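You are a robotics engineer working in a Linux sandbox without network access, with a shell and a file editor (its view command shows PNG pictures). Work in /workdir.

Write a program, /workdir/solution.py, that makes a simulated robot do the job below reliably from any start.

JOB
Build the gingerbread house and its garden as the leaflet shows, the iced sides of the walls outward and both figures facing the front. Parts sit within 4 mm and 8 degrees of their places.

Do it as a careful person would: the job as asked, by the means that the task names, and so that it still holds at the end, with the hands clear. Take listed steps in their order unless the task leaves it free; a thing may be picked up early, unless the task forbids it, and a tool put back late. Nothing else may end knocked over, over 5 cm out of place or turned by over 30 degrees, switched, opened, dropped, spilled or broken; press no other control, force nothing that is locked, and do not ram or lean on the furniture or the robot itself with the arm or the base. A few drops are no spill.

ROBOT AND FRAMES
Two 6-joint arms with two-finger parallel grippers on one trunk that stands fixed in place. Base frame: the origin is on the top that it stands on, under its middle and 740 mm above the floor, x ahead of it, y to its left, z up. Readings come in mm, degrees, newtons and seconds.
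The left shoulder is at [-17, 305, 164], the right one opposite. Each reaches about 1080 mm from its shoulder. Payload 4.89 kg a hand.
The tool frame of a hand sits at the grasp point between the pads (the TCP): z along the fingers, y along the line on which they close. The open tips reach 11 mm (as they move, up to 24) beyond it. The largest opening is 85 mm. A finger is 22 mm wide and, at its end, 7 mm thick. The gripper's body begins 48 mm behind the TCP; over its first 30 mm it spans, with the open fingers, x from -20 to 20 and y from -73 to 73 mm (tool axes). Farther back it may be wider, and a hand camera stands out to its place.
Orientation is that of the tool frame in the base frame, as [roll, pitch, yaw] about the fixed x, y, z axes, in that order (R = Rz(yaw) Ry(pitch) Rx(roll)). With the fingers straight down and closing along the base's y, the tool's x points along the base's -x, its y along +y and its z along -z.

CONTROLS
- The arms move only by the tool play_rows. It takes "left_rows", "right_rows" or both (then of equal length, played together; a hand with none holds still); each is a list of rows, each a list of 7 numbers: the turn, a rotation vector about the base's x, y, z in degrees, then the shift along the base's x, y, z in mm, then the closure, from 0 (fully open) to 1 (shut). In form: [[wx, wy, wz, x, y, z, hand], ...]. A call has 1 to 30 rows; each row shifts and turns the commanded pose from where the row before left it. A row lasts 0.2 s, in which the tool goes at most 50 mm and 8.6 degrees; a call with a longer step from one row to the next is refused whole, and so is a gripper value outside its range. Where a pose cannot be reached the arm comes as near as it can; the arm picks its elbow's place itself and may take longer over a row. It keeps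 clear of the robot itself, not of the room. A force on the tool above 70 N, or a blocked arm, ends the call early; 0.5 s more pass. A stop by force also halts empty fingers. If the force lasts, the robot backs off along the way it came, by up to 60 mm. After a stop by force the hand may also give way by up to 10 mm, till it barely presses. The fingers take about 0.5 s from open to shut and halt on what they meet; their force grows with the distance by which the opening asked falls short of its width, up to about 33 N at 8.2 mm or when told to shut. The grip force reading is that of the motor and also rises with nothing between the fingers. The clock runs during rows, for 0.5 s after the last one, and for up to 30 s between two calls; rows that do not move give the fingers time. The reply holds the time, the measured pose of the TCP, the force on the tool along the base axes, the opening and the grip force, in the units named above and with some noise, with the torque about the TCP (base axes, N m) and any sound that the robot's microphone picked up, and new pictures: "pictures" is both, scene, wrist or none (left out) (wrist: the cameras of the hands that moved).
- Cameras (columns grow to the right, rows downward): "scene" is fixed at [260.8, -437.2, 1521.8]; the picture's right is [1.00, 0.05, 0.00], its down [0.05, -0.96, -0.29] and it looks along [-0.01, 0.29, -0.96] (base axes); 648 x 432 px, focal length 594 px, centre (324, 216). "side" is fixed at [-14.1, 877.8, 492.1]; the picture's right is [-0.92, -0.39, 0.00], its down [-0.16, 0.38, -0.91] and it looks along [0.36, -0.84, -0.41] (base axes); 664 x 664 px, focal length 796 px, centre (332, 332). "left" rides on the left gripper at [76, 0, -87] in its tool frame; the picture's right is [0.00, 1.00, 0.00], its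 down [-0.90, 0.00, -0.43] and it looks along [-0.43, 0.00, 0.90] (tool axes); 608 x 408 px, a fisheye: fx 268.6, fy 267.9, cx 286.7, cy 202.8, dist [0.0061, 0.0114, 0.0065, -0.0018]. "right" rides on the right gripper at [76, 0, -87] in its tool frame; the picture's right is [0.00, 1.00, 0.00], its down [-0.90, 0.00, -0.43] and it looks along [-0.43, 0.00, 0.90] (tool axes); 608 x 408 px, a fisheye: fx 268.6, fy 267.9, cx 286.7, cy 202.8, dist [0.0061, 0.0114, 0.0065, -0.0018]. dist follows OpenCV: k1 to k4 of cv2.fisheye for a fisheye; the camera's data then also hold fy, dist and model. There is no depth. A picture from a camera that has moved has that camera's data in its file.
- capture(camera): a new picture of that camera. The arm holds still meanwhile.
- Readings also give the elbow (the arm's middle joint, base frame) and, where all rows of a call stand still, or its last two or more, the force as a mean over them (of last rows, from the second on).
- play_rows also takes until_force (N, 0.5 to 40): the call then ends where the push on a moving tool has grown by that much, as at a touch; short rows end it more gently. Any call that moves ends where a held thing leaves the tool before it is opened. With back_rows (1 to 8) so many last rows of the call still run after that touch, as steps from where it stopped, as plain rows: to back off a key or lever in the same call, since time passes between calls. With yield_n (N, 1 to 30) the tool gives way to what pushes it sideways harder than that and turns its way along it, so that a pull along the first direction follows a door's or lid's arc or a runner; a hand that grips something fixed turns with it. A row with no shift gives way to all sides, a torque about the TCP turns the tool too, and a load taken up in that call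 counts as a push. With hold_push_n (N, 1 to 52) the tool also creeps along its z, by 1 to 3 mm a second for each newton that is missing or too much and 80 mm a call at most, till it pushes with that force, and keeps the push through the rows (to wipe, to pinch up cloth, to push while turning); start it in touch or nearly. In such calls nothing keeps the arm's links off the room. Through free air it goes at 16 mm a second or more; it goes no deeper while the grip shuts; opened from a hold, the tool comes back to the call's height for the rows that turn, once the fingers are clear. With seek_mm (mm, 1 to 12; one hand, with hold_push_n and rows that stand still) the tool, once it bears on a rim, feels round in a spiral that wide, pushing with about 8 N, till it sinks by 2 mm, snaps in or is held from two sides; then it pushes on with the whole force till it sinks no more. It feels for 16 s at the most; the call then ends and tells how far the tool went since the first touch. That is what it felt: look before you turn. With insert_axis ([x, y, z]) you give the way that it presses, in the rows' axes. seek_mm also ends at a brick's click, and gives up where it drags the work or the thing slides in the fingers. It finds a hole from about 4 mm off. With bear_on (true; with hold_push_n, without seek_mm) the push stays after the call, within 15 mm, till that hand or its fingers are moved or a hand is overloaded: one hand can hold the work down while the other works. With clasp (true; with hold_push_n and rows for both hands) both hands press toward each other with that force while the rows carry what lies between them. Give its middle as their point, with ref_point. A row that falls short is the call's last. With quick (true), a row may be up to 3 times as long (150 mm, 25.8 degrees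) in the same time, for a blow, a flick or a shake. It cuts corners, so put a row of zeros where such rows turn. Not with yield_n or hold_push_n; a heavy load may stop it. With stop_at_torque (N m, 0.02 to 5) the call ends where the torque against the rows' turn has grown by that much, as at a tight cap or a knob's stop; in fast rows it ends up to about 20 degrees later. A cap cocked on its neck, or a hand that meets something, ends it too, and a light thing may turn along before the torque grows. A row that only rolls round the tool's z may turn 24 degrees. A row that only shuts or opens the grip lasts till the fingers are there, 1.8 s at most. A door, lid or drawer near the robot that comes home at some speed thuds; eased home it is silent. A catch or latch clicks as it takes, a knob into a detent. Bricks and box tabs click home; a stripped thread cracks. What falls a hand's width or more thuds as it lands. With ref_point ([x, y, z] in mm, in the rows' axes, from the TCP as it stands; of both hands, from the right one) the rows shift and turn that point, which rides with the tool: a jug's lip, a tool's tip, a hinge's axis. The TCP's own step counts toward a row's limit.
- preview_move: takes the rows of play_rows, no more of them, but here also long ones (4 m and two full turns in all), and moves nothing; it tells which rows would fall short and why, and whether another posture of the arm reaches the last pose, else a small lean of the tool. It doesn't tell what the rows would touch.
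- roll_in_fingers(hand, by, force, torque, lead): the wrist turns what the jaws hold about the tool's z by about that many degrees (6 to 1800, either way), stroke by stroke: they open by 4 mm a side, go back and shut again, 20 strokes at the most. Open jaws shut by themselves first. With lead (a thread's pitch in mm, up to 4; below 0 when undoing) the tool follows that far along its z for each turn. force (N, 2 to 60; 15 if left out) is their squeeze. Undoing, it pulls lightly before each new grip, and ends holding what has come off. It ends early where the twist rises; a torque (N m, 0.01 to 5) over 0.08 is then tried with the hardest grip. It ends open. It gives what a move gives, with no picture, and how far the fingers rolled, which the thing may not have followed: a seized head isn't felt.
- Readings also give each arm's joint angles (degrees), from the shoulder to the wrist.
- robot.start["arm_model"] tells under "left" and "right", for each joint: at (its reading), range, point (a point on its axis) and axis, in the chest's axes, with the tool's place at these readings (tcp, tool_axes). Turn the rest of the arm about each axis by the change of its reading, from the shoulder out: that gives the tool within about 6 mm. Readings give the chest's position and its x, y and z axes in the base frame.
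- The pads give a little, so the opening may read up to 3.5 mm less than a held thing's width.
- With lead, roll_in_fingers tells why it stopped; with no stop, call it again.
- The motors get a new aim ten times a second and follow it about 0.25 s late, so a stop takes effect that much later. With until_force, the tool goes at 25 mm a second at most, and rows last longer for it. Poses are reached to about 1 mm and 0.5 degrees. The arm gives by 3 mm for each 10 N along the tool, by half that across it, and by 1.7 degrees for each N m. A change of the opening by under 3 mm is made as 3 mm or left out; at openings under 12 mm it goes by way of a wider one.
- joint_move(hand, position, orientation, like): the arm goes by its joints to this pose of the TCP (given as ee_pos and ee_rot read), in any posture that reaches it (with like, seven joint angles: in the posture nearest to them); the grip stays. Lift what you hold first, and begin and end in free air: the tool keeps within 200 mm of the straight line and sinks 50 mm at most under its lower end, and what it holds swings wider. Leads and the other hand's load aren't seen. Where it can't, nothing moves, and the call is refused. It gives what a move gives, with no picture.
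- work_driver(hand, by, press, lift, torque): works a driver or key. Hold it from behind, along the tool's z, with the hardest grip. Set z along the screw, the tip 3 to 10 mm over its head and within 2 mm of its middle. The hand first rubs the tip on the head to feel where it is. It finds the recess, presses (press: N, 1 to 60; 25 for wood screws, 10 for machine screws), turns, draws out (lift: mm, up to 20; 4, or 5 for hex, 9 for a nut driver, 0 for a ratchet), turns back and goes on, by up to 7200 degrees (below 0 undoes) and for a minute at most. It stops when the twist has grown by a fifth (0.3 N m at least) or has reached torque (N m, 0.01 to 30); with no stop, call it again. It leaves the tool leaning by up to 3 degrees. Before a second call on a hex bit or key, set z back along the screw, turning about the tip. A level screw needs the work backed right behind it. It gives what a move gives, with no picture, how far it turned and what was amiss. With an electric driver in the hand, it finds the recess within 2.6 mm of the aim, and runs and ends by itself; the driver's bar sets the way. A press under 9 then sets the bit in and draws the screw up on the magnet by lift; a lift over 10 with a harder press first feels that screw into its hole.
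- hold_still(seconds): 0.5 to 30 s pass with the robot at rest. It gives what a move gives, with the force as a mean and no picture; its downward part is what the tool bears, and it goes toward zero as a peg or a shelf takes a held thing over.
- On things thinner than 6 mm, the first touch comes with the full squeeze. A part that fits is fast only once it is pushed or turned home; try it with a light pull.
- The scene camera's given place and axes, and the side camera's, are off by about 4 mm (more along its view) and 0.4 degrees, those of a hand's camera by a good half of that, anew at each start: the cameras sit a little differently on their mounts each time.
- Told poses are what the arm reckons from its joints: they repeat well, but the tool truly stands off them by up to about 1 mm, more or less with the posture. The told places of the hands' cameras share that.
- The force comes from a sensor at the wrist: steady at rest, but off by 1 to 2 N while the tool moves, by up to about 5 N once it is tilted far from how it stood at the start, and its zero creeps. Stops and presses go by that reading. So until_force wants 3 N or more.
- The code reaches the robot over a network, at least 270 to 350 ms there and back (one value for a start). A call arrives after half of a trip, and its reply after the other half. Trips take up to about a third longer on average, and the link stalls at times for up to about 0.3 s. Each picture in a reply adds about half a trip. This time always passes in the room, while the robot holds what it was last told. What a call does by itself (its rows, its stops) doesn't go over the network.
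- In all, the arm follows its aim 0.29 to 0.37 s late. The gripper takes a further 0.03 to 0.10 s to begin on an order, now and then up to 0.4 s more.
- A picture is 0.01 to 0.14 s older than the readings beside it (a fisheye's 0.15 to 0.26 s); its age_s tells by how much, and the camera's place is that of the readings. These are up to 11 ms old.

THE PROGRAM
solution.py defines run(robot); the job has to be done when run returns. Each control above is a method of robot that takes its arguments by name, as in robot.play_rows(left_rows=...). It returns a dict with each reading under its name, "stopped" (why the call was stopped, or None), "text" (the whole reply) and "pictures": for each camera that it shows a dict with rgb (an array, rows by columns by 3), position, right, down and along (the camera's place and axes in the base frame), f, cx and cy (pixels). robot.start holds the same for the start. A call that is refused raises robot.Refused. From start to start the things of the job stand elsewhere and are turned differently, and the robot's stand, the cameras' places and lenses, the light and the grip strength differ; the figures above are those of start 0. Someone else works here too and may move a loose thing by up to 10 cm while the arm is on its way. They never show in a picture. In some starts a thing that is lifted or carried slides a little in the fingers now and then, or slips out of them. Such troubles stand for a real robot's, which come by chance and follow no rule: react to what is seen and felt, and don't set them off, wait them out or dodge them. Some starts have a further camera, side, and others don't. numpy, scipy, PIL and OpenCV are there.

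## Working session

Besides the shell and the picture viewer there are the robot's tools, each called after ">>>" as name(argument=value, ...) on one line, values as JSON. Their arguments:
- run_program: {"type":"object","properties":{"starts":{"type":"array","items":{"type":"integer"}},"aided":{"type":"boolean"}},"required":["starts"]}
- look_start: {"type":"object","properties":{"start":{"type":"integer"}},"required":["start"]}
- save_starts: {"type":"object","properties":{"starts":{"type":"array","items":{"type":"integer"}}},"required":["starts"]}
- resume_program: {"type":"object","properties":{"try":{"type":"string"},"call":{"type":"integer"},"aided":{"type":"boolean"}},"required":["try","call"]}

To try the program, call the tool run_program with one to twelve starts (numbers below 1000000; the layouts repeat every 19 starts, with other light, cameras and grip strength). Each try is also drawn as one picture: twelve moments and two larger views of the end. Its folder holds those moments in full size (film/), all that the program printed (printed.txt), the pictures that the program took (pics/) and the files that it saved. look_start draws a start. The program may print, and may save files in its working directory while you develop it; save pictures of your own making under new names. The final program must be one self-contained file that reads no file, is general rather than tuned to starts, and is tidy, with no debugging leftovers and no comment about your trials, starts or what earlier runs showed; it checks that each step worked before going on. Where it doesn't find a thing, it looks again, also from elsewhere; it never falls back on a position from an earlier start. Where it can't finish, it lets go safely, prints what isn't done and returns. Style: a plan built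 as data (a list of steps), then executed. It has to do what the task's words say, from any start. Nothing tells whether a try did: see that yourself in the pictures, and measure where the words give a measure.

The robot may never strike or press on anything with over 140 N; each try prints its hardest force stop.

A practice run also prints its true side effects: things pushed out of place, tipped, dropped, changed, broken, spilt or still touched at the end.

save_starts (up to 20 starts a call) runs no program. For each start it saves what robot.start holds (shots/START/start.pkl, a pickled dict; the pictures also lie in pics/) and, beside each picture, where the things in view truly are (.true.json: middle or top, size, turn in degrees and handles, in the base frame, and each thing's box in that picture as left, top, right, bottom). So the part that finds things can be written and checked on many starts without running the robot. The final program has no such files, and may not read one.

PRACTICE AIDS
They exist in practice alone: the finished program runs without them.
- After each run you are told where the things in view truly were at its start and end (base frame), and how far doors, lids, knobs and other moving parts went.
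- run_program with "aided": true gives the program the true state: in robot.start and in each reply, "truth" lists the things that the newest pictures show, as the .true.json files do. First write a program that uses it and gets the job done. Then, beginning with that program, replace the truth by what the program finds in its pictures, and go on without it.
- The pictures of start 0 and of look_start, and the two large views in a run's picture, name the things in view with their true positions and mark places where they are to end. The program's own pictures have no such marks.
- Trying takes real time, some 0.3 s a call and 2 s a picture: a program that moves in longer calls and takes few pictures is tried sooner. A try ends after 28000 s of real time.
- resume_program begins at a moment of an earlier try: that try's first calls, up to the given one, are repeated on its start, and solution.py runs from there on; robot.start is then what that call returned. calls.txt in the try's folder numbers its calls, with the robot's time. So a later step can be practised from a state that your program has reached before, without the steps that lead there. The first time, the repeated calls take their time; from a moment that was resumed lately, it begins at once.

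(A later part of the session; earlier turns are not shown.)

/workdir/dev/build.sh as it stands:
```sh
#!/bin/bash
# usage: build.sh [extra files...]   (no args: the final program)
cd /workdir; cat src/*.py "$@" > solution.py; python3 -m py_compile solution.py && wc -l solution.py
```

View /workdir/tmp/a.png

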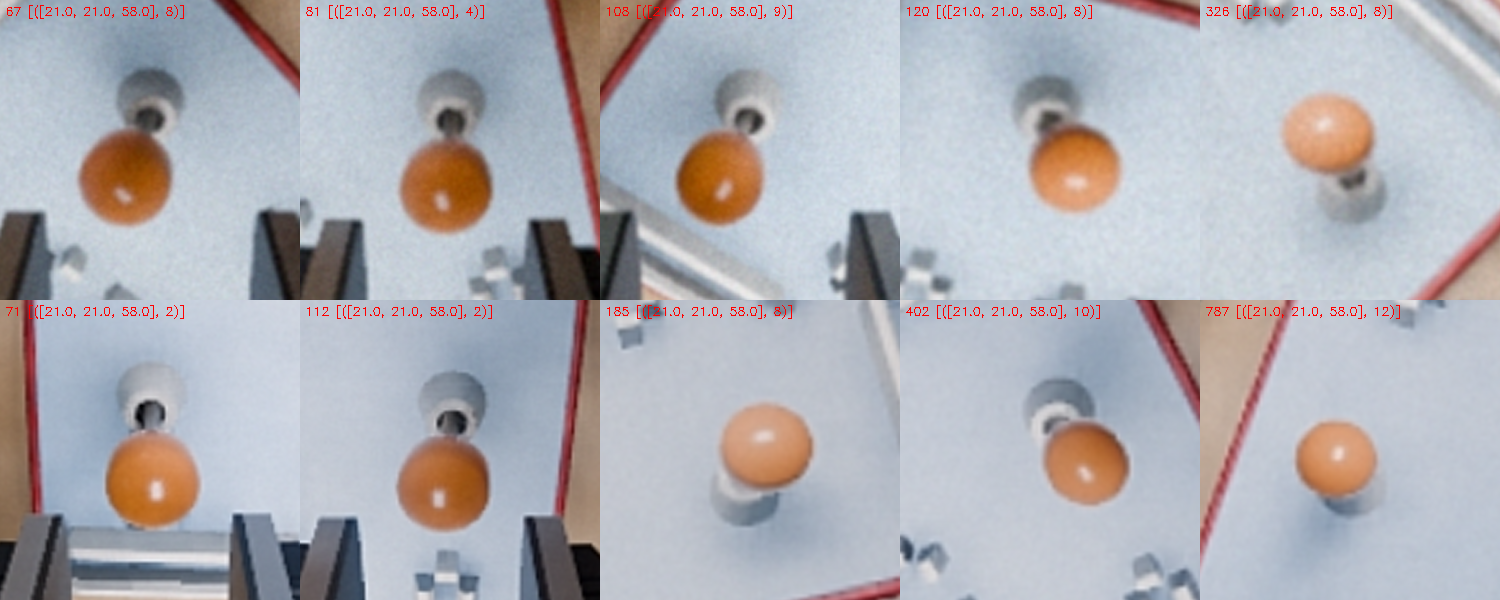

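```bash
cd /workdir && dev/build.sh && wc -l src/*.py solution.py && cat src/25_plan.py
```

```text
1964 solution.py
    83 src/00_head.py
   134 src/10_solid.py
   171 src/20_kit.py
   177 src/25_plan.py
   273 src/30_vision.py
   134 src/35_search.py
   144 src/40_robot.py
   283 src/50_arm.py
   233 src/60_scene.py
   332 src/70_work.py
  1964 solution.py
  3928 total
# ----------------------------------------------------------------------------
# The kinds of parts, and the plan that the leaflet shows
# ----------------------------------------------------------------------------


def finger_reach(opening):
    """How far the fingertips stand beyond the tool's origin."""
    return math.sqrt(57.2 ** 2 - (opening / 2 - 6.5) ** 2) - 33.2


@dataclass(frozen=True, eq=False)
class Grip:
    """A way to hold a part."""
    width: float  # between the pads
    opening: float  # on the way there and back
    squeezes: tuple  # by how much less the opening is asked, try after try: enough to hold, too little to dent
    depth: float  # how far behind their tips the pads meet the part
    slide: tuple  # how far the part may be off in the fingers, in the tool's axes
    holds: np.ndarray  # tool poses in the part's frame
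    costs: np.ndarray  # how much each of them is disliked
    ball: bool = False  # whether it is for a ball, which is taken from above, however its stick points

    def holds_for(self, world):
        """The holds and their costs for a part in this pose."""
        if not self.ball:
            return self.holds, self.costs
        holds = inv(world) @ pose(*world[:3, 3]) @ self.holds
        askew = np.abs(holds[:, 2, 1])
        return holds[askew < 0.84], (self.costs + 3 * askew + 10 * np.maximum(askew - 0.6, 0))[askew < 0.84]


def pinch(width, squeezes, depth, slide, spots, tilts, arounds=(0, 180), offset=0, cost=0.0, spun=(0,), ball=False, margin=9):
    """The pads meet the part at one of the spots, `offset` from their middle toward their lower edge.

    A spot is a frame with y along the closing line and z toward an untilted hand. Earlier spots are preferred.
    The hand is tilted about the closing line, turned around the spot's z, and spun about the part's z."""
    holds = np.array([[pose(yaw=spin) @ spot @ pose(pitch=tilt, yaw=around) @ pose(-offset, yaw=flip) @ FINGERS_DOWN
                       for spin, around, tilt, flip in itertools.product(spun, arounds, tilts, (0, 180))] for spot in spots])
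    costs = cost + np.repeat(0.3 * np.arange(len(spots)), holds.shape[1])
    return Grip(width, width + margin, squeezes, depth, slide, backed(holds.reshape(-1, 4, 4), finger_reach(width) - depth), costs, ball)


def stepwise(first):
    return tuple(first + 0.6 * k for k in range(8))


def by_faces(*spots):
    """A grip for a flat part that stands, at one of these (x, z) spots."""
    return pinch(THICKNESS, (0.5, 0.55, 0.6, 0.65, 0.7, 0.8, 1.4, 2), 9, (5, 0.5, 5, 0.8, 5, 0.8),
                 [pose(x, 0, z) for x, z in spots], range(-60, 61, 12), arounds=[0])


def by_edges(width, *spots):
    """A grip for a plate that lies on either face: the corners of the pads stop just short of the ground."""
    faces = [spot @ pose(pitch=face) @ pose(z=THICKNESS / 2 - 1) for spot in spots for face in (0, 180)]
    return pinch(width, stepwise(2), 3, (3, 1.5, 3, 3, 12, 3), faces, (12, 24, 36, 48, 60), offset=8, cost=4)


def across(x, z, slope=0):
    """A spot in the middle plane of a flat part, for fingers that close along its x, or at a slope to it."""
    return pose(x, 0, z, pitch=-slope) @ pose(pitch=90, yaw=90)


@dataclass(frozen=True, eq=False)
class Kind:
    name: str
    shape: Shape
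    grips: list
    rests: list  # the poses in which it can rest on bare ground
    stands: list  # the poses in which it can stand in a rack
    play: tuple  # how far it may be off where it rests


def flat_kind(name, shape, *grips, on_end=()):
    rests = [shape.resting(pose(roll=roll)) for roll in (90, -90, 0)]
    stands = [pose(), *(shape.resting(pose(pitch=side * pitch) @ pose(*-shape.middle * UP)) for pitch in on_end for side in (-1, 1))]
    return Kind(name, shape, grips, rests, stands, (3, 2, 2, 1.5, 1.5, 3))


def roof_kind():
    shape, gumdrop, around = roof_shape(), [pose(z=14.5)], range(0, 360, 15)
    width, slide = 2 * GUMDROP_RADIUS, (2, 2, 2, 4, 4, 5)
    grips = [pinch(width, stepwise(2.7), 5, slide, gumdrop, [0], around[:12]),
             pinch(width, stepwise(2.7), 3.5, slide, gumdrop, (12, 24), around, offset=5, cost=1.5),
             pinch(width, stepwise(2.7), 3.5, slide, gumdrop, (36, 48), around, offset=7.5, cost=2.5),
             by_edges(75, *(pose(x, 0, THICKNESS / 2) for x in (0, -30, 30)))]
    rests = [pose(), shape.resting(pose(roll=155)), shape.resting(pose(pitch=165))]
    stands = [shape.resting(pose(pitch=90, yaw=90) @ pose(z=-THICKNESS / 2))]
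    return Kind("roof panel", shape, grips, rests, stands, (4, 4, 2, 1.5, 1.5, 4))


def stick_kind():
    shape, spots = stick_shape(), [pose(x) for x in (0, 15, -15, 35, -35)]
    grips = [pinch(2 * STICK_RADIUS, stepwise(1.6), 3, (4, 0.7, 2, 1, 5, 1), spots, [0], [0]),
             pinch(2 * STICK_RADIUS, stepwise(1.6), 2.5, (4, 0.7, 2, 1, 8, 1), spots, (10, 25, 40), offset=8.5, cost=2)]
    return Kind("candy stick", shape, grips, [shape.resting(pose())], [], (4, 4, 2, 0, 2, 4))


def lollipop_kind(name, colour):
    shape, around = lollipop_shape(colour), range(0, 360, 15)
    width, slide = 2 * BALL_RADIUS, (2, 1, 2, 8, 8, 8)
    grips = [pinch(width, stepwise(2.5), 7.5, slide, [pose()], range(0, 61, 10), around, ball=True),
             pinch(width, stepwise(2.5), 5, slide, [pose()], range(20, 61, 10), around, offset=6, cost=1, ball=True),
             pinch(width, stepwise(2.5), 4, slide, [pose(roll=roll) for roll in (0, 9, -9)], range(-48, 49, 12), [0],
                   offset=6.5, cost=2, spun=range(0, 360, 10), ball=True, margin=7)]
    return Kind(name, shape, grips, [shape.resting(pose(roll=roll)) for roll in (80, 0)], [], (4, 4, 4, 7, 7, 0))


TREE_TIERS = by_edges(42.8, across(0, 30.5)), by_edges(30.8, across(0, 49))
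GABLE = flat_kind("gable", gable_shape(), by_faces((0, 87), (0, 93), (30, 66), (-30, 66)),
                  by_edges(76, across(30, 35, 70), across(-30, 35, -70)), on_end=[106.5])
WALL = flat_kind("wall", wall_shape(), by_faces((0, 45), (0, 49), (30, 45), (-30, 45)),
                 by_edges(56, *(across(x, 28, 90) for x in (0, 28, -28))), on_end=[90])
FORKED = flat_kind("forked tree half", forked_shape(), by_faces((0, 47), (0, 51)), *TREE_TIERS)
POINTED = flat_kind("pointed tree half", pointed_shape(), by_faces((0, 71), (0, 72), (0, 58)), *TREE_TIERS)
MAN = flat_kind("gingerbread man", man_shape(), by_faces((0, 54), (0, 59), (-5, 59), (5, 59)),
                by_edges(43.4, across(0, 38.8)), by_edges(20.2, across(0, 54)))
SNOWMAN = flat_kind("snowman", snowman_shape(), by_faces((0, 54), (0, 60), (-5, 60), (5, 60)),
                    by_edges(22.6, across(0, 45)), by_edges(31.4, across(0, 24)))
FENCE = flat_kind("fence", fence_shape(), by_faces((0, 26), (0, 30), (24, 27), (-24, 27)), by_edges(72, across(0, 25)),
                  pinch(72, stepwise(2), 8, (3, 1, 4, 2, 5, 2), [pose(z=24, yaw=90)], range(0, 49, 12), cost=2))
ROOF = roof_kind()
STICK = stick_kind()
ORANGE_LOLLIPOP = lollipop_kind("orange lollipop", ORANGE)
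PURPLE_LOLLIPOP = lollipop_kind("purple lollipop", PURPLE)


@dataclass(frozen=True, eq=False)
class Step:
    name: str
    kind: Kind
    place: np.ndarray  # the part's pose on the board
    way: tuple  # the poses that it passes on its way there; it is let go in the last


def slotted(name, kind, x, y, yaw=0, drop=RAIL_TOP - BOARD_TOP, height=0):
    """A step in which the part goes straight down, the last `drop` mm of it between other things."""
    place = pose(x, y, BOARD_TOP + height, yaw=yaw)
    return Step(name, kind, place, (raised(place, drop + 6), raised(place, -0.5)))


def walling(name, side):
    """A step in which a wall comes down askew between the gables, is turned square, and goes into its rails."""
    place = pose(46.5 * side, 36, BOARD_TOP, yaw=90 * side)
    askew = place @ pose(y=18, yaw=25)
    return Step(name, WALL, place, (raised(askew, 103), raised(askew, 14), raised(place, 14), raised(place, -0.5)))


def roofing(name, yaw):
    """A step in which a panel is laid on the gables a little too far up, and then drawn down to their hooks."""
    notch = pose(0, 36, BOARD_TOP, yaw=yaw) @ pose(58.4, 0, 55, pitch=ROOF_PITCH)
    place = notch @ pose(-37.5, yaw=90)
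    return Step(name, ROOF, place, tuple(place @ pose(0, y, z) for y, z in ((2.5, 13), (2.5, 2.5), (1, 0.5))))


RIDGE = pose(0, 36, 122, yaw=90)
PLAN = [
    slotted("back gable", GABLE, 0, 84.5, yaw=180),
    slotted("front gable", GABLE, 0, -12.5),
    walling("left wall", -1),
    walling("right wall", 1),
    roofing("left roof panel", 180),
    roofing("right roof panel", 0),
    Step("candy stick", STICK, RIDGE, (raised(RIDGE, 12), raised(RIDGE, 3.5))),
    slotted("left forked tree half", FORKED, -108, 52, yaw=-90),
    slotted("right forked tree half", FORKED, 108, 52, yaw=90),
    slotted("left pointed tree half", POINTED, -108, 52, drop=60),
    slotted("right pointed tree half", POINTED, 108, 52, drop=60),
    slotted("gingerbread man", MAN, -34, -58),
    slotted("snowman", SNOWMAN, 40, -58),
    slotted("orange lollipop", ORANGE_LOLLIPOP, -108, -34, drop=SOCKET_TOP - BOARD_TOP, height=BALL_HEIGHT),
    slotted("purple lollipop", PURPLE_LOLLIPOP, 108, -34, drop=SOCKET_TOP - BOARD_TOP, height=BALL_HEIGHT),
    slotted("left fence", FENCE, -96, -90),
    slotted("right fence", FENCE, 96, -90),
]
```

```bash
cd /workdir && cat src/50_arm.py
```

```text
# ----------------------------------------------------------------------------
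# An arm: its readings, its moves and its camera
# ----------------------------------------------------------------------------

TRAVEL_ROOM = 12.0
SELF_ROOM = 15.0
LOAD_ROOM = 6.0
JOINT_SPREAD = np.array([28.0, 20.0, 22.0, 28.0, 24.0, 40.0])


class Setback(Exception):
    """Something did not go as planned, so that the step has to be begun anew."""


def turns_between(tools):
    return Rotation.from_matrix(tools[1:, :3, :3] @ np.swapaxes(tools[:-1, :3, :3], 1, 2)).as_rotvec(degrees=True)


def efforts(tools, step, turn):
    """How many rows each stretch between successive poses needs."""
    return np.maximum(norm(np.diff(tools[:, :3, 3], axis=0)) / step, norm(turns_between(tools)) / turn)


def straight(start, end, fractions):
    turn = Rotation.from_matrix(end[:3, :3] @ start[:3, :3].T).as_rotvec()
    tools = np.tile(start, (len(fractions), 1, 1))
    tools[:, :3, :3] = Rotation.from_rotvec(np.outer(fractions, turn)).as_matrix() @ start[:3, :3]
    tools[:, :3, 3] += np.outer(fractions, end[:3, 3] - start[:3, 3])
    return tools


def eased(effort):
    """The fractions of a move after each row, with a soft start and a soft end."""
    speeds = np.r_[0.25, 0.6, np.ones(max(math.ceil(effort - 1.7), 0)), 0.6, 0.25, 0.08, 0]
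    return np.cumsum(speeds) / speeds.sum()


def facing(target, ray, distance, roll, above=12):
    """The tool pose whose camera sees the target along this ray, some degrees above the middle of its picture."""
    level = unit(np.cross(ray, [-0.01, 0.0, 1.0]))
    T = np.eye(4)
    T[:3] = np.c_[level, np.cross(ray, level), ray, target - distance * ray]
    return T @ pose(yaw=roll) @ pose(roll=-above) @ inv(CAMERA_MOUNT)


def explore(start, end, free, random):
    """Grows a tree of free stretches from either end till the two meet. Returns the corners of a way, or None."""
    def nearest(tree, joints):
        return min(tree, key=lambda way: norm((way[-1] - joints) / JOINT_SPREAD))

    trees = [[start]], [[end]]
    for turn in range(400):
        aim = random.normal(start + random.uniform() * (end - start) - [0, 15, 5, 20, 0, 0], JOINT_SPREAD)
        way = nearest(trees[turn % 2], aim)
        stride = min(random.uniform(0.3, 1.5) / norm((aim - way[-1]) / JOINT_SPREAD), 1)
        corner = np.clip(way[-1] + stride * (aim - way[-1]), JOINT_LOW + JOINT_RESERVE, JOINT_HIGH - JOINT_RESERVE)
        if free(way[-1], corner):
            trees[turn % 2].append(way + [corner])
            other = nearest(trees[1 - turn % 2], corner)
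            if free(corner, other[-1]):
                rest = (way + [corner] + other[::-1])[::-1 if turn % 2 else 1]
                corners = []
                while len(rest) > 1:
                    corners.append(rest[0])
                    rest = rest[next((k for k in range(len(rest) - 1, 1, -1) if free(rest[0], rest[k])), 1):]
                return corners + rest
    return None


class Arm:
    def __init__(self, robot, name, obstacles):
        self.robot, self.name, self.obstacles = robot, name, obstacles
        self.side = 1 if name == "left" else -1
        self.fixtures = np.concatenate([MAST, rod(SHOULDER * [1, -self.side, 0], SHOULDER * [1, -self.side, 1], 85, 5)])
        self.mount = Body("mount", local=CAMERA_MOUNT)
        self.random = np.random.default_rng(0)
        self.other = self.load = self.grip = None
        self.seat = Body("seat")  # the frame between the pads that the load rides in
        self.told, self.hand = np.eye(4), Body("hand", local=np.eye(4))
        self.read(robot.start)
        self.closure = closure_for(self.opening)

    @property
    def tool(self):
        """The tool's pose: the one that is told, with what the last pictures corrected."""
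        return self.hand.local

    @property
    def hold(self):
        """The tool's pose in the frame of its load."""
        return inv(self.seat.local @ self.load.local)

    def assume(self, tool):
        """Gives the hand a new frame, so that earlier pictures keep theirs."""
        self.hand = self.seat.parent = Body("hand", local=tool)

    def read(self, reply):
        told = pose(*reply[f"{self.name}_ee_pos"], *reply[f"{self.name}_ee_rot"])
        self.assume(self.tool @ inv(self.told) @ told)
        self.told = told
        self.joints = np.delete(reply[f"{self.name}_joint angles"], 2)
        self.opening, self.force = reply[f"{self.name}_grip_width"], reply[f"{self.name}_grasp_force"]

    def balls(self):
        links = link_balls(skeleton(self.side, self.joints)[0])
        return np.concatenate([links[0], carried(self.tool[None], hand_balls(self.opening))[0]])

    def bulk(self, joints, opening=None):
        """A cover of the arm, the hand and its load that no other part of the robot should enter."""
        points, tools = skeleton(self.side, joints)
        hand = hand_bulk(opening or self.opening)
        if self.load:
            hand = np.concatenate([hand, np.insert(apply(inv(self.hold), self.load.shape.outline), 3, 13, axis=1)])
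        return np.concatenate([link_balls(points)[:, LINK_OF_BALL > 0] + [0, 0, 0, SELF_ROOM], carried(tools, hand)], axis=1)

    def room_to_other(self, joints, other_joints):
        """For each of a stack of joint angles, the least room to the other arm in any of these postures."""
        return room_between(self.bulk(joints), self.other.bulk(other_joints).reshape(1, -1, 4))

    def room(self, joints, opening=None, ignore=(), alone=False):
        """The room that the arm keeps from everything, for a stack of joint angles.

        With `alone`, neither its load nor the other arm counts."""
        joints = np.reshape(joints, (-1, 6))
        room, valid = np.full(len(joints), -np.inf), ~np.isnan(joints).any(1)
        if not valid.any():
            return room
        points, tools = skeleton(self.side, joints[valid])
        opening = opening or self.opening
        links, bulk, hand = link_balls(points), self.bulk(joints[valid], opening), hand_balls(opening)
        others = self.fixtures
        if not alone:
            others = np.concatenate([others, self.other.bulk(self.other.joints)[0]])
            if self.load:
                hand = np.concatenate([hand, carried(inv(self.hold)[None], self.load.shape.balls + [0, 0, 0, LOAD_ROOM])[0]])
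        balls = np.concatenate([links[:, LINK_OF_BALL > 1], carried(tools, hand)], axis=1)
        bodies = [body for body in self.obstacles if body is not self.load and body not in ignore]
        hands = bulk[:, np.count_nonzero(LINK_OF_BALL):]
        wrist = np.concatenate([links[:, LINK_OF_BALL > 6], hands], axis=1)
        room[valid] = np.min([room_among(balls, bodies), room_between(bulk, others[None]),
                              room_between(wrist, links[:, LINK_OF_BALL < 3]) - SELF_ROOM,
                              room_between(hands, links[:, LINK_OF_BALL == 4]) - SELF_ROOM], axis=0)
        return room

    def play(self, tools, **options):
        """Takes the tool through these poses, one a row. Returns why it was stopped, if it was."""
        tools = np.concatenate([self.tool[None], tools])
        rows = np.c_[turns_between(tools), np.diff(tools[:, :3, 3], axis=0), np.full(len(tools) - 1, self.closure)]
        for first in range(0, len(rows), 30):
            reply = self.robot.play_rows(**{f"{self.name}_rows": rows[first:first + 30].tolist()}, **options)
            self.read(reply)
            if self.load and self.force < 0.6:
                self.read(self.robot.hold_still(seconds=0.5))
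            if self.load and self.force < 0.6:
                part = self.unload()
                self.obstacles.remove(part)
                raise Setback(f"the {part.name} has slipped out of the fingers")
            if reply["stopped"]:
                return reply["stopped"]
        return None

    def arrive(self, tools, leeway=3.5, **options):
        """The same, where it has to get to the last pose unless it is to stop at a touch. Returns whether it did stop."""
        stopped = self.play(tools, **options)
        distance, angle = gap(self.tool, tools[-1])
        if not (stopped and options) and (stopped or max(distance, 1.7 * angle) > leeway):
            raise Setback(f"the {self.name} arm did not arrive ({stopped or 'it fell short'})")
        return stopped is not None

    def move(self, goal, step=30.0):
        self.arrive(straight(self.tool, goal, eased(efforts(np.array([self.tool, goal]), step, 5.0)[0])))

    def feel(self, goals, force=4.0):
        """Goes slowly through the goals and stops at a touch. Returns whether there was one."""
        corners = np.array([self.tool, *goals])
        counts = np.ceil(efforts(corners, 4.0, 2.5) + 1)
        tools = [straight(a, b, 1 - (1 - np.arange(1, count + 1) / count) ** 1.2) for a, b, count in zip(corners, goals, counts)]
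        return self.arrive(np.concatenate(tools), until_force=force)

    def open_to(self, opening):
        self.closure = closure_for(opening)
        self.play(np.array([self.tool] * 3))

    def take(self, part, grip, hold):
        """Shuts the fingers on the part, a little farther each time till they hold it."""
        for attempt, squeeze in enumerate(grip.squeezes):
            self.open_to(grip.width - squeeze)
            if self.force > max(3 - 0.35 * attempt, 1.9) and abs(self.opening - grip.width) < 3.5 + grip.width / 25:
                self.load, self.grip = part, grip
                self.seat.local = pose(z=finger_reach(grip.width) - grip.depth)
                part.put(self.tool @ inv(hold), self.seat)
                part.shape = part.kind.shape.squashed(hold[:3, 1], min(0.03, 0.6 / grip.width))
                return
            self.open_to(grip.opening)
        raise Setback(f"the fingers did not get hold of the {part.name}")

    def slides(self, seat):
        """Poses that the load's seat may have slid to from this one, and how unlikely each is."""
        down = unit(self.tool[2, :3] @ seat[:3, :3] * [-1, 0, -1])
        depths, rolls = ([0], (0, -12, 12)) if self.grip.ball else ((0, 7, 14), [0])
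        widest = 4 * self.grip.slide[4]
        turns = np.linspace(-widest, widest, int(widest / 9) * 2 + 1)
        return [(seat @ pose(*depth * down, pitch=turn) @ pose(roll=roll), 0.1 * (depth + abs(turn) + abs(roll)))
                for depth, roll, turn in itertools.product(depths, rolls, turns)]

    def unload(self):
        part, self.load = self.load, None
        part.put(part.world)
        part.shape = part.kind.shape
        return part

    def stretch(self, a, b):
        """Joint angles in small steps from a to b."""
        return np.linspace(a, b, int(efforts(skeleton(self.side, np.linspace(a, b, 9))[1], 9, 3).sum()) + 2)

    def route(self, end):
        """A free way to these joint angles, as a stack of joint angles, or None."""
        start_room, end_room = self.room([self.joints, end])
        if end_room < 0:
            return None

        def free(a, b):
            joints = self.stretch(a, b)
            needed = np.minimum(start_room + 0.3 * np.abs(joints - self.joints).max(1),
                                end_room + 0.3 * np.abs(joints - end).max(1)).clip(None, TRAVEL_ROOM + 2) - 2
            return all((self.room(joints[first::4]) > needed[first::4]).all() for first in (2, 0, 1, 3))

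        goal = skeleton(self.side, end)[1][0]
        for up, down in ((0, 0), (50, 50), (110, 0), (0, 110), (110, 110), (200, 200)):
            middle = joints_at(self.side, [raised(self.told, up), raised(goal, down)], JOINT_RESERVE / 2)
            corners = [self.joints, *middle[~np.isnan(middle[:, 0])], end]
            if all(free(a, b) for a, b in zip(corners, corners[1:])):
                break
        else:
            corners = explore(self.joints, end, free, self.random)
        return corners and np.concatenate([self.stretch(a, b) for a, b in zip(corners, corners[1:])])

    def follow(self, joints):
        """Goes along a way, the slower the less room it has."""
        room = np.convolve(np.pad(self.room(joints), 3, "edge"), np.ones(7) / 7, "valid")
        pace = np.interp(room[1:], [10, 28], [0.35, 1])
        effort = np.r_[0, np.cumsum(efforts(skeleton(self.side, joints)[1], 42, 7.5) / pace + 1e-6)]
        rows = np.stack([np.interp(eased(effort[-1]) * effort[-1], effort, q) for q in joints.T], axis=1)
        self.assume(self.told)
        self.arrive(skeleton(self.side, rows)[1], leeway=10)

    def parks_clear_of(self, other_joints):
        """The parking postures that leave the other arm room for these postures, the nearest first."""
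        room = self.room_to_other(PARKS, other_joints)
        order = np.argsort(norm((PARKS - self.joints) / JOINT_SPREAD) - np.minimum(room, 40))
        return PARKS[order[room[order] > 0]]

    def park(self, other_joints=None):
        for park in self.parks_clear_of(self.other.joints if other_joints is None else other_joints):
            if (way := self.route(park)) is not None:
                return self.follow(way)
        raise Setback(f"the {self.name} arm cannot make way")

    def claim(self, tools):
        """Sends the other arm off if it is in the way of these poses."""
        joints = joints_at(self.side, tools)
        joints = joints[~np.isnan(joints[:, 0])]
        if len(joints) and self.room_to_other(joints, self.other.joints).min() < TRAVEL_ROOM:
            self.other.park(joints)

    def travel(self, goal):
        """Goes to the goal through free air. The other arm makes way if it has to."""
        end = joints_at(self.side, goal)[0]
        self.claim(goal)
        way = self.route(end)
        for park in () if np.isnan(end[0]) else self.other.parks_clear_of(end):
            if way is None and (aside := self.other.route(park)) is not None:
                self.other.follow(aside)
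                way = self.route(end)
        if way is None:
            raise Setback(f"there is no free way for the {self.name} arm")
        self.follow(way)

    def look(self):
        picture = self.robot.capture(camera=self.name)["pictures"][self.name]
        return View(picture, self.hand, self.mount, np.concatenate([self.balls(), self.other.balls(), MAST]))
```

```bash
cd /workdir && cat src/70_work.py
```

```text
# ----------------------------------------------------------------------------
# The work: choosing a grasp, picking a part up and setting it down
# ----------------------------------------------------------------------------

FAR, NEAR = 90.0, 36.0
LIFT, HOVER, RETREAT = 35.0, 22.0, 45.0
LEAST_ROOM = 0.8
STEEPEST = 76.0
TRIES = 12
CREEP = (0.25, 0.6, 0.25, 0.6, 0.2, 0.6)  # the share of a grip's slide that needs no strong evidence

Picks = collections.namedtuple("Picks", "arm part grip holds costs")
Pick = collections.namedtuple("Pick", "arm part grip hold cost")


def approach_stroke(tools):
    """The poses that a hand passes on its way to a grasp, as a stack of stacks."""
    return np.array([backed(tools, distance) for distance in (0, 12, NEAR, FAR)])


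def lift_stroke(tools):
    return np.array([raised(tools, height) for height in (0, 15, LIFT)])


def place_stroke(way, holds):
    """The same for setting down along a way. `holds` are tool poses in the part's frame."""
    tools = [point @ holds for point in way]
    midway = straight(way[-2], way[-1], [0.5])[0] @ holds
    return np.array([*tools[::-1], midway, raised(tools[0], HOVER), *(backed(tools[-1], d) for d in (15, RETREAT))])


def turns_of(kind):
    return kind.shape.symmetries[::len(kind.shape.symmetries) // 24 or 1]


class Planner(Scene):
    def holder_of(self, step):
        """The part that sits in the step's place, if one does."""
        held = [arm.load for arm in self.arms]
        return next((part for part in self.bodies if part.kind is step.kind and part not in held
                     and part.shape.alike(part.world, self.board.world @ step.place, 4, 8)), None)

    def pending(self):
        return [step for step in PLAN if not self.holder_of(step)]

    def spares(self, kind):
        """The parts of a kind that are still to be built in. One that lies on the board has to go first."""
        built = [self.holder_of(step) for step in PLAN]
        parts = [part for part in self.bodies if part.kind is kind and part not in built]
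        middles = [apply(inv(self.board.world) @ part.world, part.shape.middle) for part in parts]
        return [part for part, middle in zip(parts, middles) if (np.abs(middle) < self.board.shape.high)[:2].all()] or parts

    def stroke_costs(self, arm, stroke, opening, ignore=()):
        """How much each of the strokes is disliked for its tilt and for want of room; infinite where it won't do."""
        joints = joints_at(arm.side, stroke, JOINT_RESERVE).reshape(len(stroke), -1, 6)
        room = np.where((np.abs(joints - joints[0]).max((0, 2)) < 60) & (tilt_of(stroke[0]) < STEEPEST), np.inf, -np.inf)
        beside = np.full((len(PARKS), len(room)), np.inf)
        for stage in joints:
            hopeful = np.flatnonzero(room > LEAST_ROOM)
            for batch in np.array_split(hopeful, len(hopeful) // 200 + 1) if len(hopeful) else ():
                room[batch] = np.minimum(room[batch], arm.room(stage[batch], opening, ignore, alone=True))
                beside[:, batch] = np.minimum(beside[:, batch], [arm.room_to_other(stage[batch], park) for park in PARKS])
        room = np.minimum(room, beside.max(0) - 4)
        cost = (tilt_of(stroke[0]) / 45) ** 2 + 3 / np.clip(room, LEAST_ROOM, 8)
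        return np.where(room > LEAST_ROOM, cost + norm(stroke[0, :, :2, 3] - SHOULDER[:2] * [1, arm.side]) / 600, np.inf)

    def place_costs(self, arm, step, part, grip, holds):
        """The same for the step, for each hold and each of the like ways to turn the part."""
        stroke = place_stroke(self.board.world @ step.way, (turns_of(step.kind) @ holds[:, None]).reshape(-1, 4, 4))
        return self.stroke_costs(arm, stroke, grip.opening, [part]).reshape(len(holds), -1)

    def load_costs(self, arm, step):
        return self.place_costs(arm, step, arm.load, arm.grip, arm.hold[None])[0]

    def picks_of(self, part, shuffle=0.0):
        """All the ways to pick the part up."""
        found = []
        for arm, grip in itertools.product(self.arms, part.kind.grips):
            holds, costs = grip.holds_for(part.world)
            for stroke, opening, ignore in ((approach_stroke, grip.opening, []), (lift_stroke, grip.width, [part])):
                if len(holds):
                    costs = costs + self.stroke_costs(arm, stroke(part.world @ holds), opening, ignore) / 2
                    holds, costs = holds[costs < np.inf], costs[costs < np.inf]
            if len(holds):
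                found.append(Picks(arm, part, grip, holds, costs + self.random.uniform(0, shuffle, len(costs))))
        return found

    def picks_after(self, stopover, part):
        before = part.local, part.parent
        part.local, part.parent = stopover.place, self.board
        picks = self.picks_of(part)
        part.local, part.parent = before
        return picks

    def best_pick(self, step, picks):
        """Of these picks the one that suits the step best, or None."""
        place, options = self.board.world @ step.place, []
        for arm, part, grip, holds, costs in picks:
            likely = np.argsort(costs + (tilt_of(place @ holds) / 45) ** 2)[:600 // len(turns_of(step.kind))]
            costs = costs[likely] + self.place_costs(arm, step, part, grip, holds[likely]).min(1)
            costs += norm(part.world[:3, 3] - place[:3, 3]) / 200
            options += [Pick(arm, part, grip, holds[likely[costs.argmin()]], costs.min())] if costs.min() < np.inf else []
        return min(options, key=lambda pick: pick.cost, default=None)

    def stopovers(self, part, least=0.0):
        """Steps that put the part down in a free place at least so far off: standing in a rack, or lying on the table."""
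        def nearest(places, others, needed):
            places = np.array([place for place in places if norm(place[:3, 3] - part.world[:3, 3]) >= least])
            places = places[room_among(carried(places, part.kind.shape.balls), others, table=False) > needed]
            return inv(self.board.world) @ places[np.argsort(norm(places[:, :3, 3] - part.world[:3, 3]))[:14]]

        others, steps = [other for other in self.bodies if other is not part], []
        racks = [tray.world @ pose(side * x, y, TRAY_TOP, yaw=yaw) for side, tray in self.trays.items()
                 for x, y, _ in RACKS.values() for yaw in (0, 180)]
        for stand in part.kind.stands:
            places = nearest([rack @ stand for rack in racks], [other for other in others if other.kind], 6)
            steps += [Step("rack", part.kind, place, (raised(place, 16), raised(place, -0.5))) for place in places]
        for rest in part.kind.rests[:-1] or part.kind.rests:
            spots = self.random.uniform([200, -520, 0], [600, 660, 360], (150, 3))
            places = nearest([pose(x, y, yaw=yaw) @ rest for x, y, yaw in spots], others, 28)
            steps += [Step("table", part.kind, place, (raised(place, 16), raised(place, 1))) for place in places]
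        return steps

    def detour(self, step, part, picks):
        """A stopover from which the part gets to its place, straight or by way of a second one, and the pick for it."""
        stopovers = self.stopovers(part)
        onward = functools.cache(lambda stopover: self.picks_after(stopover, part))
        last = functools.cache(lambda stopover: self.best_pick(step, onward(stopover)))
        firsts = sorted(((first, pick) for first in stopovers if (pick := self.best_pick(first, picks))), key=lambda o: o[1].cost)
        options = list(itertools.islice((option for option in firsts if last(option[0])), 6))
        if options:
            return min(options, key=lambda option: option[1].cost + last(option[0]).cost)
        return next(((first, pick) for first, pick in firsts
                     if any(last(second) and self.best_pick(second, onward(first)) for second in stopovers)), None)

    def clearing(self, part):
        """A stopover for a loose part that keeps the fingers from this one, and the pick for it."""
        built = [self.holder_of(step) for step in PLAN]
        loose = [other for other in self.bodies if other.kind and other is not part and other not in built]
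        balls = carried(part.world[None], part.shape.balls)
        for room, other in sorted(((room_among(balls, [other], False, 90)[0], other) for other in loose), key=lambda o: o[0]):
            picks = self.picks_of(other) if room < 90 else []
            for stopover in self.stopovers(other, 150) if picks else ():
                if stopover.name == "rack" and (pick := self.best_pick(stopover, picks)):
                    return stopover, pick
        return None

    def choose(self, step, shuffle):
        """The step to take, and the pick for it: this one, or else one that makes a part handier."""
        picks = {part: self.picks_of(part, shuffle) for part in self.spares(step.kind)}
        if pick := self.best_pick(step, sum(picks.values(), [])):
            return step, pick
        for part in picks:
            if option := self.detour(step, part, picks[part]) or self.clearing(part):
                return option
        raise Setback(f"there is no way to bring a {step.kind.name} to its place")


class Builder(Planner):
    fumbles = 0  # how often the part in hand could not be set down

    def pick(self, arm, part, grip, hold):
        goal = part.world @ hold
        arm.claim(np.concatenate([approach_stroke(goal), lift_stroke(goal)]))
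        arm.travel(backed(goal, FAR))
        arm.open_to(grip.opening)
        self.unsure.add(part)
        views = []
        for _ in range(2):
            views.append(arm.look())
            before, local = part.world, part.local
            if not self.measure(views, {**self.ground_near(part), part: part.kind.play})[part].good:
                part.local = local
                raise Setback(f"the {part.name} is not where it was")
            goal = shifted(goal, (part.world - before)[:3, 3]) if grip.ball else part.world @ hold
            if arm.room(joints_at(arm.side, goal), alone=True)[0] < -1:
                raise Setback(f"there is no room to grasp the {part.name}")
            arm.move(backed(goal, NEAR))
        if arm.feel([goal]):
            raise Setback(f"the fingers met something on their way to the {part.name}")
        arm.take(part, grip, inv(part.world) @ goal)
        self.unsure.remove(part)
        self.fumbles = 0
        arm.move(raised(arm.tool, LIFT), step=12)

    def neighbours(self, part):
        return [other for other in family_of(self.board, self.bodies)[1:]
                if other is not part and norm(other.world[:3, 3] - part.world[:3, 3]) < 130]

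    def check_load(self, arm, views, doubt):
        """Measures how the held part sits in the fingers and over the board; in `doubt`, it may have slid far."""
        part, seat, held = arm.load, arm.seat, arm.seat.local
        grounds = self.ground_near(part)
        matches = self.measure(views, grounds, self.neighbours(part), (9, 6, 4, 2.5, 1.5))
        for ground in grounds:
            if matches[ground].missing and matches[ground].expected > 300:
                raise Setback(f"the {ground.name} is not where it was")
        match = settle(views, self.bodies, part, seat, [(held, 0)], np.multiply(arm.grip.slide, CREEP))
        if doubt or not match.good:
            crept = seat.local
            slid = settle(views, self.bodies, part, seat, arm.slides(held), arm.grip.slide)
            surprise = min(2 * sum(gap(crept, seat.local)), 0.12 * match.expected, 20)
            match, seat.local = (slid, seat.local) if slid.score > match.score + surprise else (match, crept)
        if match.missing:
            seat.local = held
            raise Setback(f"the {part.name} does not sit in the fingers as it did")

    def set_down(self, arm, step):
        part, costs = arm.load, self.load_costs(arm, step)
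        turn = turns_of(step.kind)[costs.argmin()]
        self.fumbles += 1

        def tool_for(point):
            return self.board.world @ point @ turn @ arm.hold

        stroke = place_stroke(self.board.world @ step.way, turn @ arm.hold)
        arm.claim(stroke)
        arm.travel(raised(tool_for(step.way[0]), HOVER))
        points = np.concatenate([apply(self.board.world @ point, part.shape.outline) for point in step.way[-2:]])
        views = [arm.look()]
        for _ in range(2 if arm.grip.ball else 1):
            views += self.watch(arm.other, points, views, stroke)
        eyes = [arm, arm.other][:len(views)]
        self.check_load(arm, views, True)

        for last, point in zip((raised(step.way[0], HOVER), *step.way), step.way):
            for tolerance in ((2.2, 3), (2.6, 4.5), (3, 6)):
                goals = [tool_for(last), tool_for(point)]
                if arm.room(joints_at(arm.side, goals), ignore=[part], alone=True).min() < -1:
                    raise Setback(f"the {part.name} has shifted too far in the fingers")
                touched = arm.feel(goals)
                self.check_load(arm, [eye.look() for eye in eyes], touched)
                if part.shape.alike(part.world, self.board.world @ point, *tolerance):
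                    break
                arm.feel([tool_for(last) @ inv(tool_for(point)) @ arm.tool] if touched else [tool_for(last)], force=8)
            else:
                raise Setback(f"the {part.name} does not go into its place")

        arm.unload().put(self.board.world @ step.place @ turn, self.board)
        arm.open_to(arm.grip.opening)
        arm.move(backed(arm.tool, RETREAT), step=12)
        play = {**self.ground_near(part), part: part.kind.play}
        if self.measure([eye.look() for eye in eyes], play, self.neighbours(part))[part].missing:
            self.bodies.remove(part)
            raise Setback(f"the {part.name} did not stay in its place")

    def let_go(self, arm):
        """Lowers the load onto a free patch of the table, however it is held, and opens the fingers."""
        part, reach = arm.load, 1.5 * arm.load.shape.radius
        spots = self.random.uniform([200, -520, 0], [600, 660, 360], (300, 3))
        lows = np.array([pose(x, y, finger_reach(arm.opening) + 6, yaw=yaw) @ FINGERS_DOWN for x, y, yaw in spots])
        others = [body for body in self.bodies if body is not part]
        room = room_among(carried(lows, np.zeros((1, 4))), others, table=False, enough=reach + 40)
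        for low in lows[np.argsort(norm(lows[:, :3, 3] - arm.tool[:3, 3]) / 20 - room)][:40]:
            joints = joints_at(arm.side, [low, raised(low, 2 * reach), raised(low, 2 * reach + FAR)], JOINT_RESERVE)
            if arm.room(joints, ignore=[part], alone=True).min() > 0 and (way := arm.route(joints[1])) is not None:
                arm.follow(way)
                arm.feel([low], force=3)
                self.bodies.remove(arm.unload())
                arm.open_to(arm.grip.opening)
                return arm.move(raised(arm.tool, FAR), step=12)
        raise Setback(f"there is no place to put the {part.name} down")

    def lay_aside(self, arm):
        stopovers = self.stopovers(arm.load) if self.fumbles < 4 else []
        costs = [self.load_costs(arm, stopover).min() + 5 * (stopover.name == "table") for stopover in stopovers]
        if min(costs, default=np.inf) == np.inf:
            return self.let_go(arm)
        self.set_down(arm, stopovers[np.argmin(costs)])

    def carry_out(self, step, tries):
        """Takes the step, or a step toward it."""
        for arm in self.arms:
            if arm.load:
                fitting = arm.load.kind is step.kind and self.fumbles < 3 and self.load_costs(arm, step).min() < np.inf
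                return self.set_down(arm, step) if fitting else self.lay_aside(arm)
        for part in self.spares(step.kind):
            if part in self.unsure:
                self.inspect(part)
        step, pick = self.choose(step, shuffle=0.4 * tries)
        self.pick(pick.arm, pick.part, pick.grip, pick.hold)
        if self.load_costs(pick.arm, step).min() < np.inf:
            self.set_down(pick.arm, step)

    def withdraw(self):
        """Takes the hands out from among the things."""
        for arm in self.arms:
            if arm.room(arm.joints)[0] < TRAVEL_ROOM and arm.tool[2, 3] < 200:
                arm.feel([raised(arm.tool, RETREAT) if arm.load else backed(arm.tool, RETREAT)], force=8)

    def build(self):
        """Works through the plan. After a setback, and at the end, the whole table is looked over."""
        tries, in_doubt = collections.Counter(), False
        while (pending := self.pending()) or in_doubt:
            step = pending[0] if pending else PLAN[-1]
            if tries[step] == TRIES:
                return
            try:
                if in_doubt:
                    self.withdraw()
                    self.take_stock()
                    in_doubt = False
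                else:
                    self.carry_out(step, tries[step])
                    tries[step] += 1
                    in_doubt = not self.pending()
            except Setback as setback:
                print(f"{step.name}: {setback}")
                tries[step] += 1
                in_doubt = True

    def leave(self):
        self.withdraw()
        for arm in self.arms:
            if arm.load:
                self.let_go(arm)
        for arm in self.arms:
            arm.park()


def run(robot):
    builder = Builder(robot)
    try:
        for arm in builder.arms:
            arm.move(raised(arm.tool, max(380 - arm.tool[2, 3], 0)))
        builder.calibrate(builder.take_stock())
        builder.build()
        builder.leave()
    except (Setback, robot.Refused) as trouble:
        print(f"Stopped: {trouble}")
    pending = builder.pending()
    print("Not done: " + ", ".join(step.name for step in pending) if pending else "The house and its garden are built.")
```

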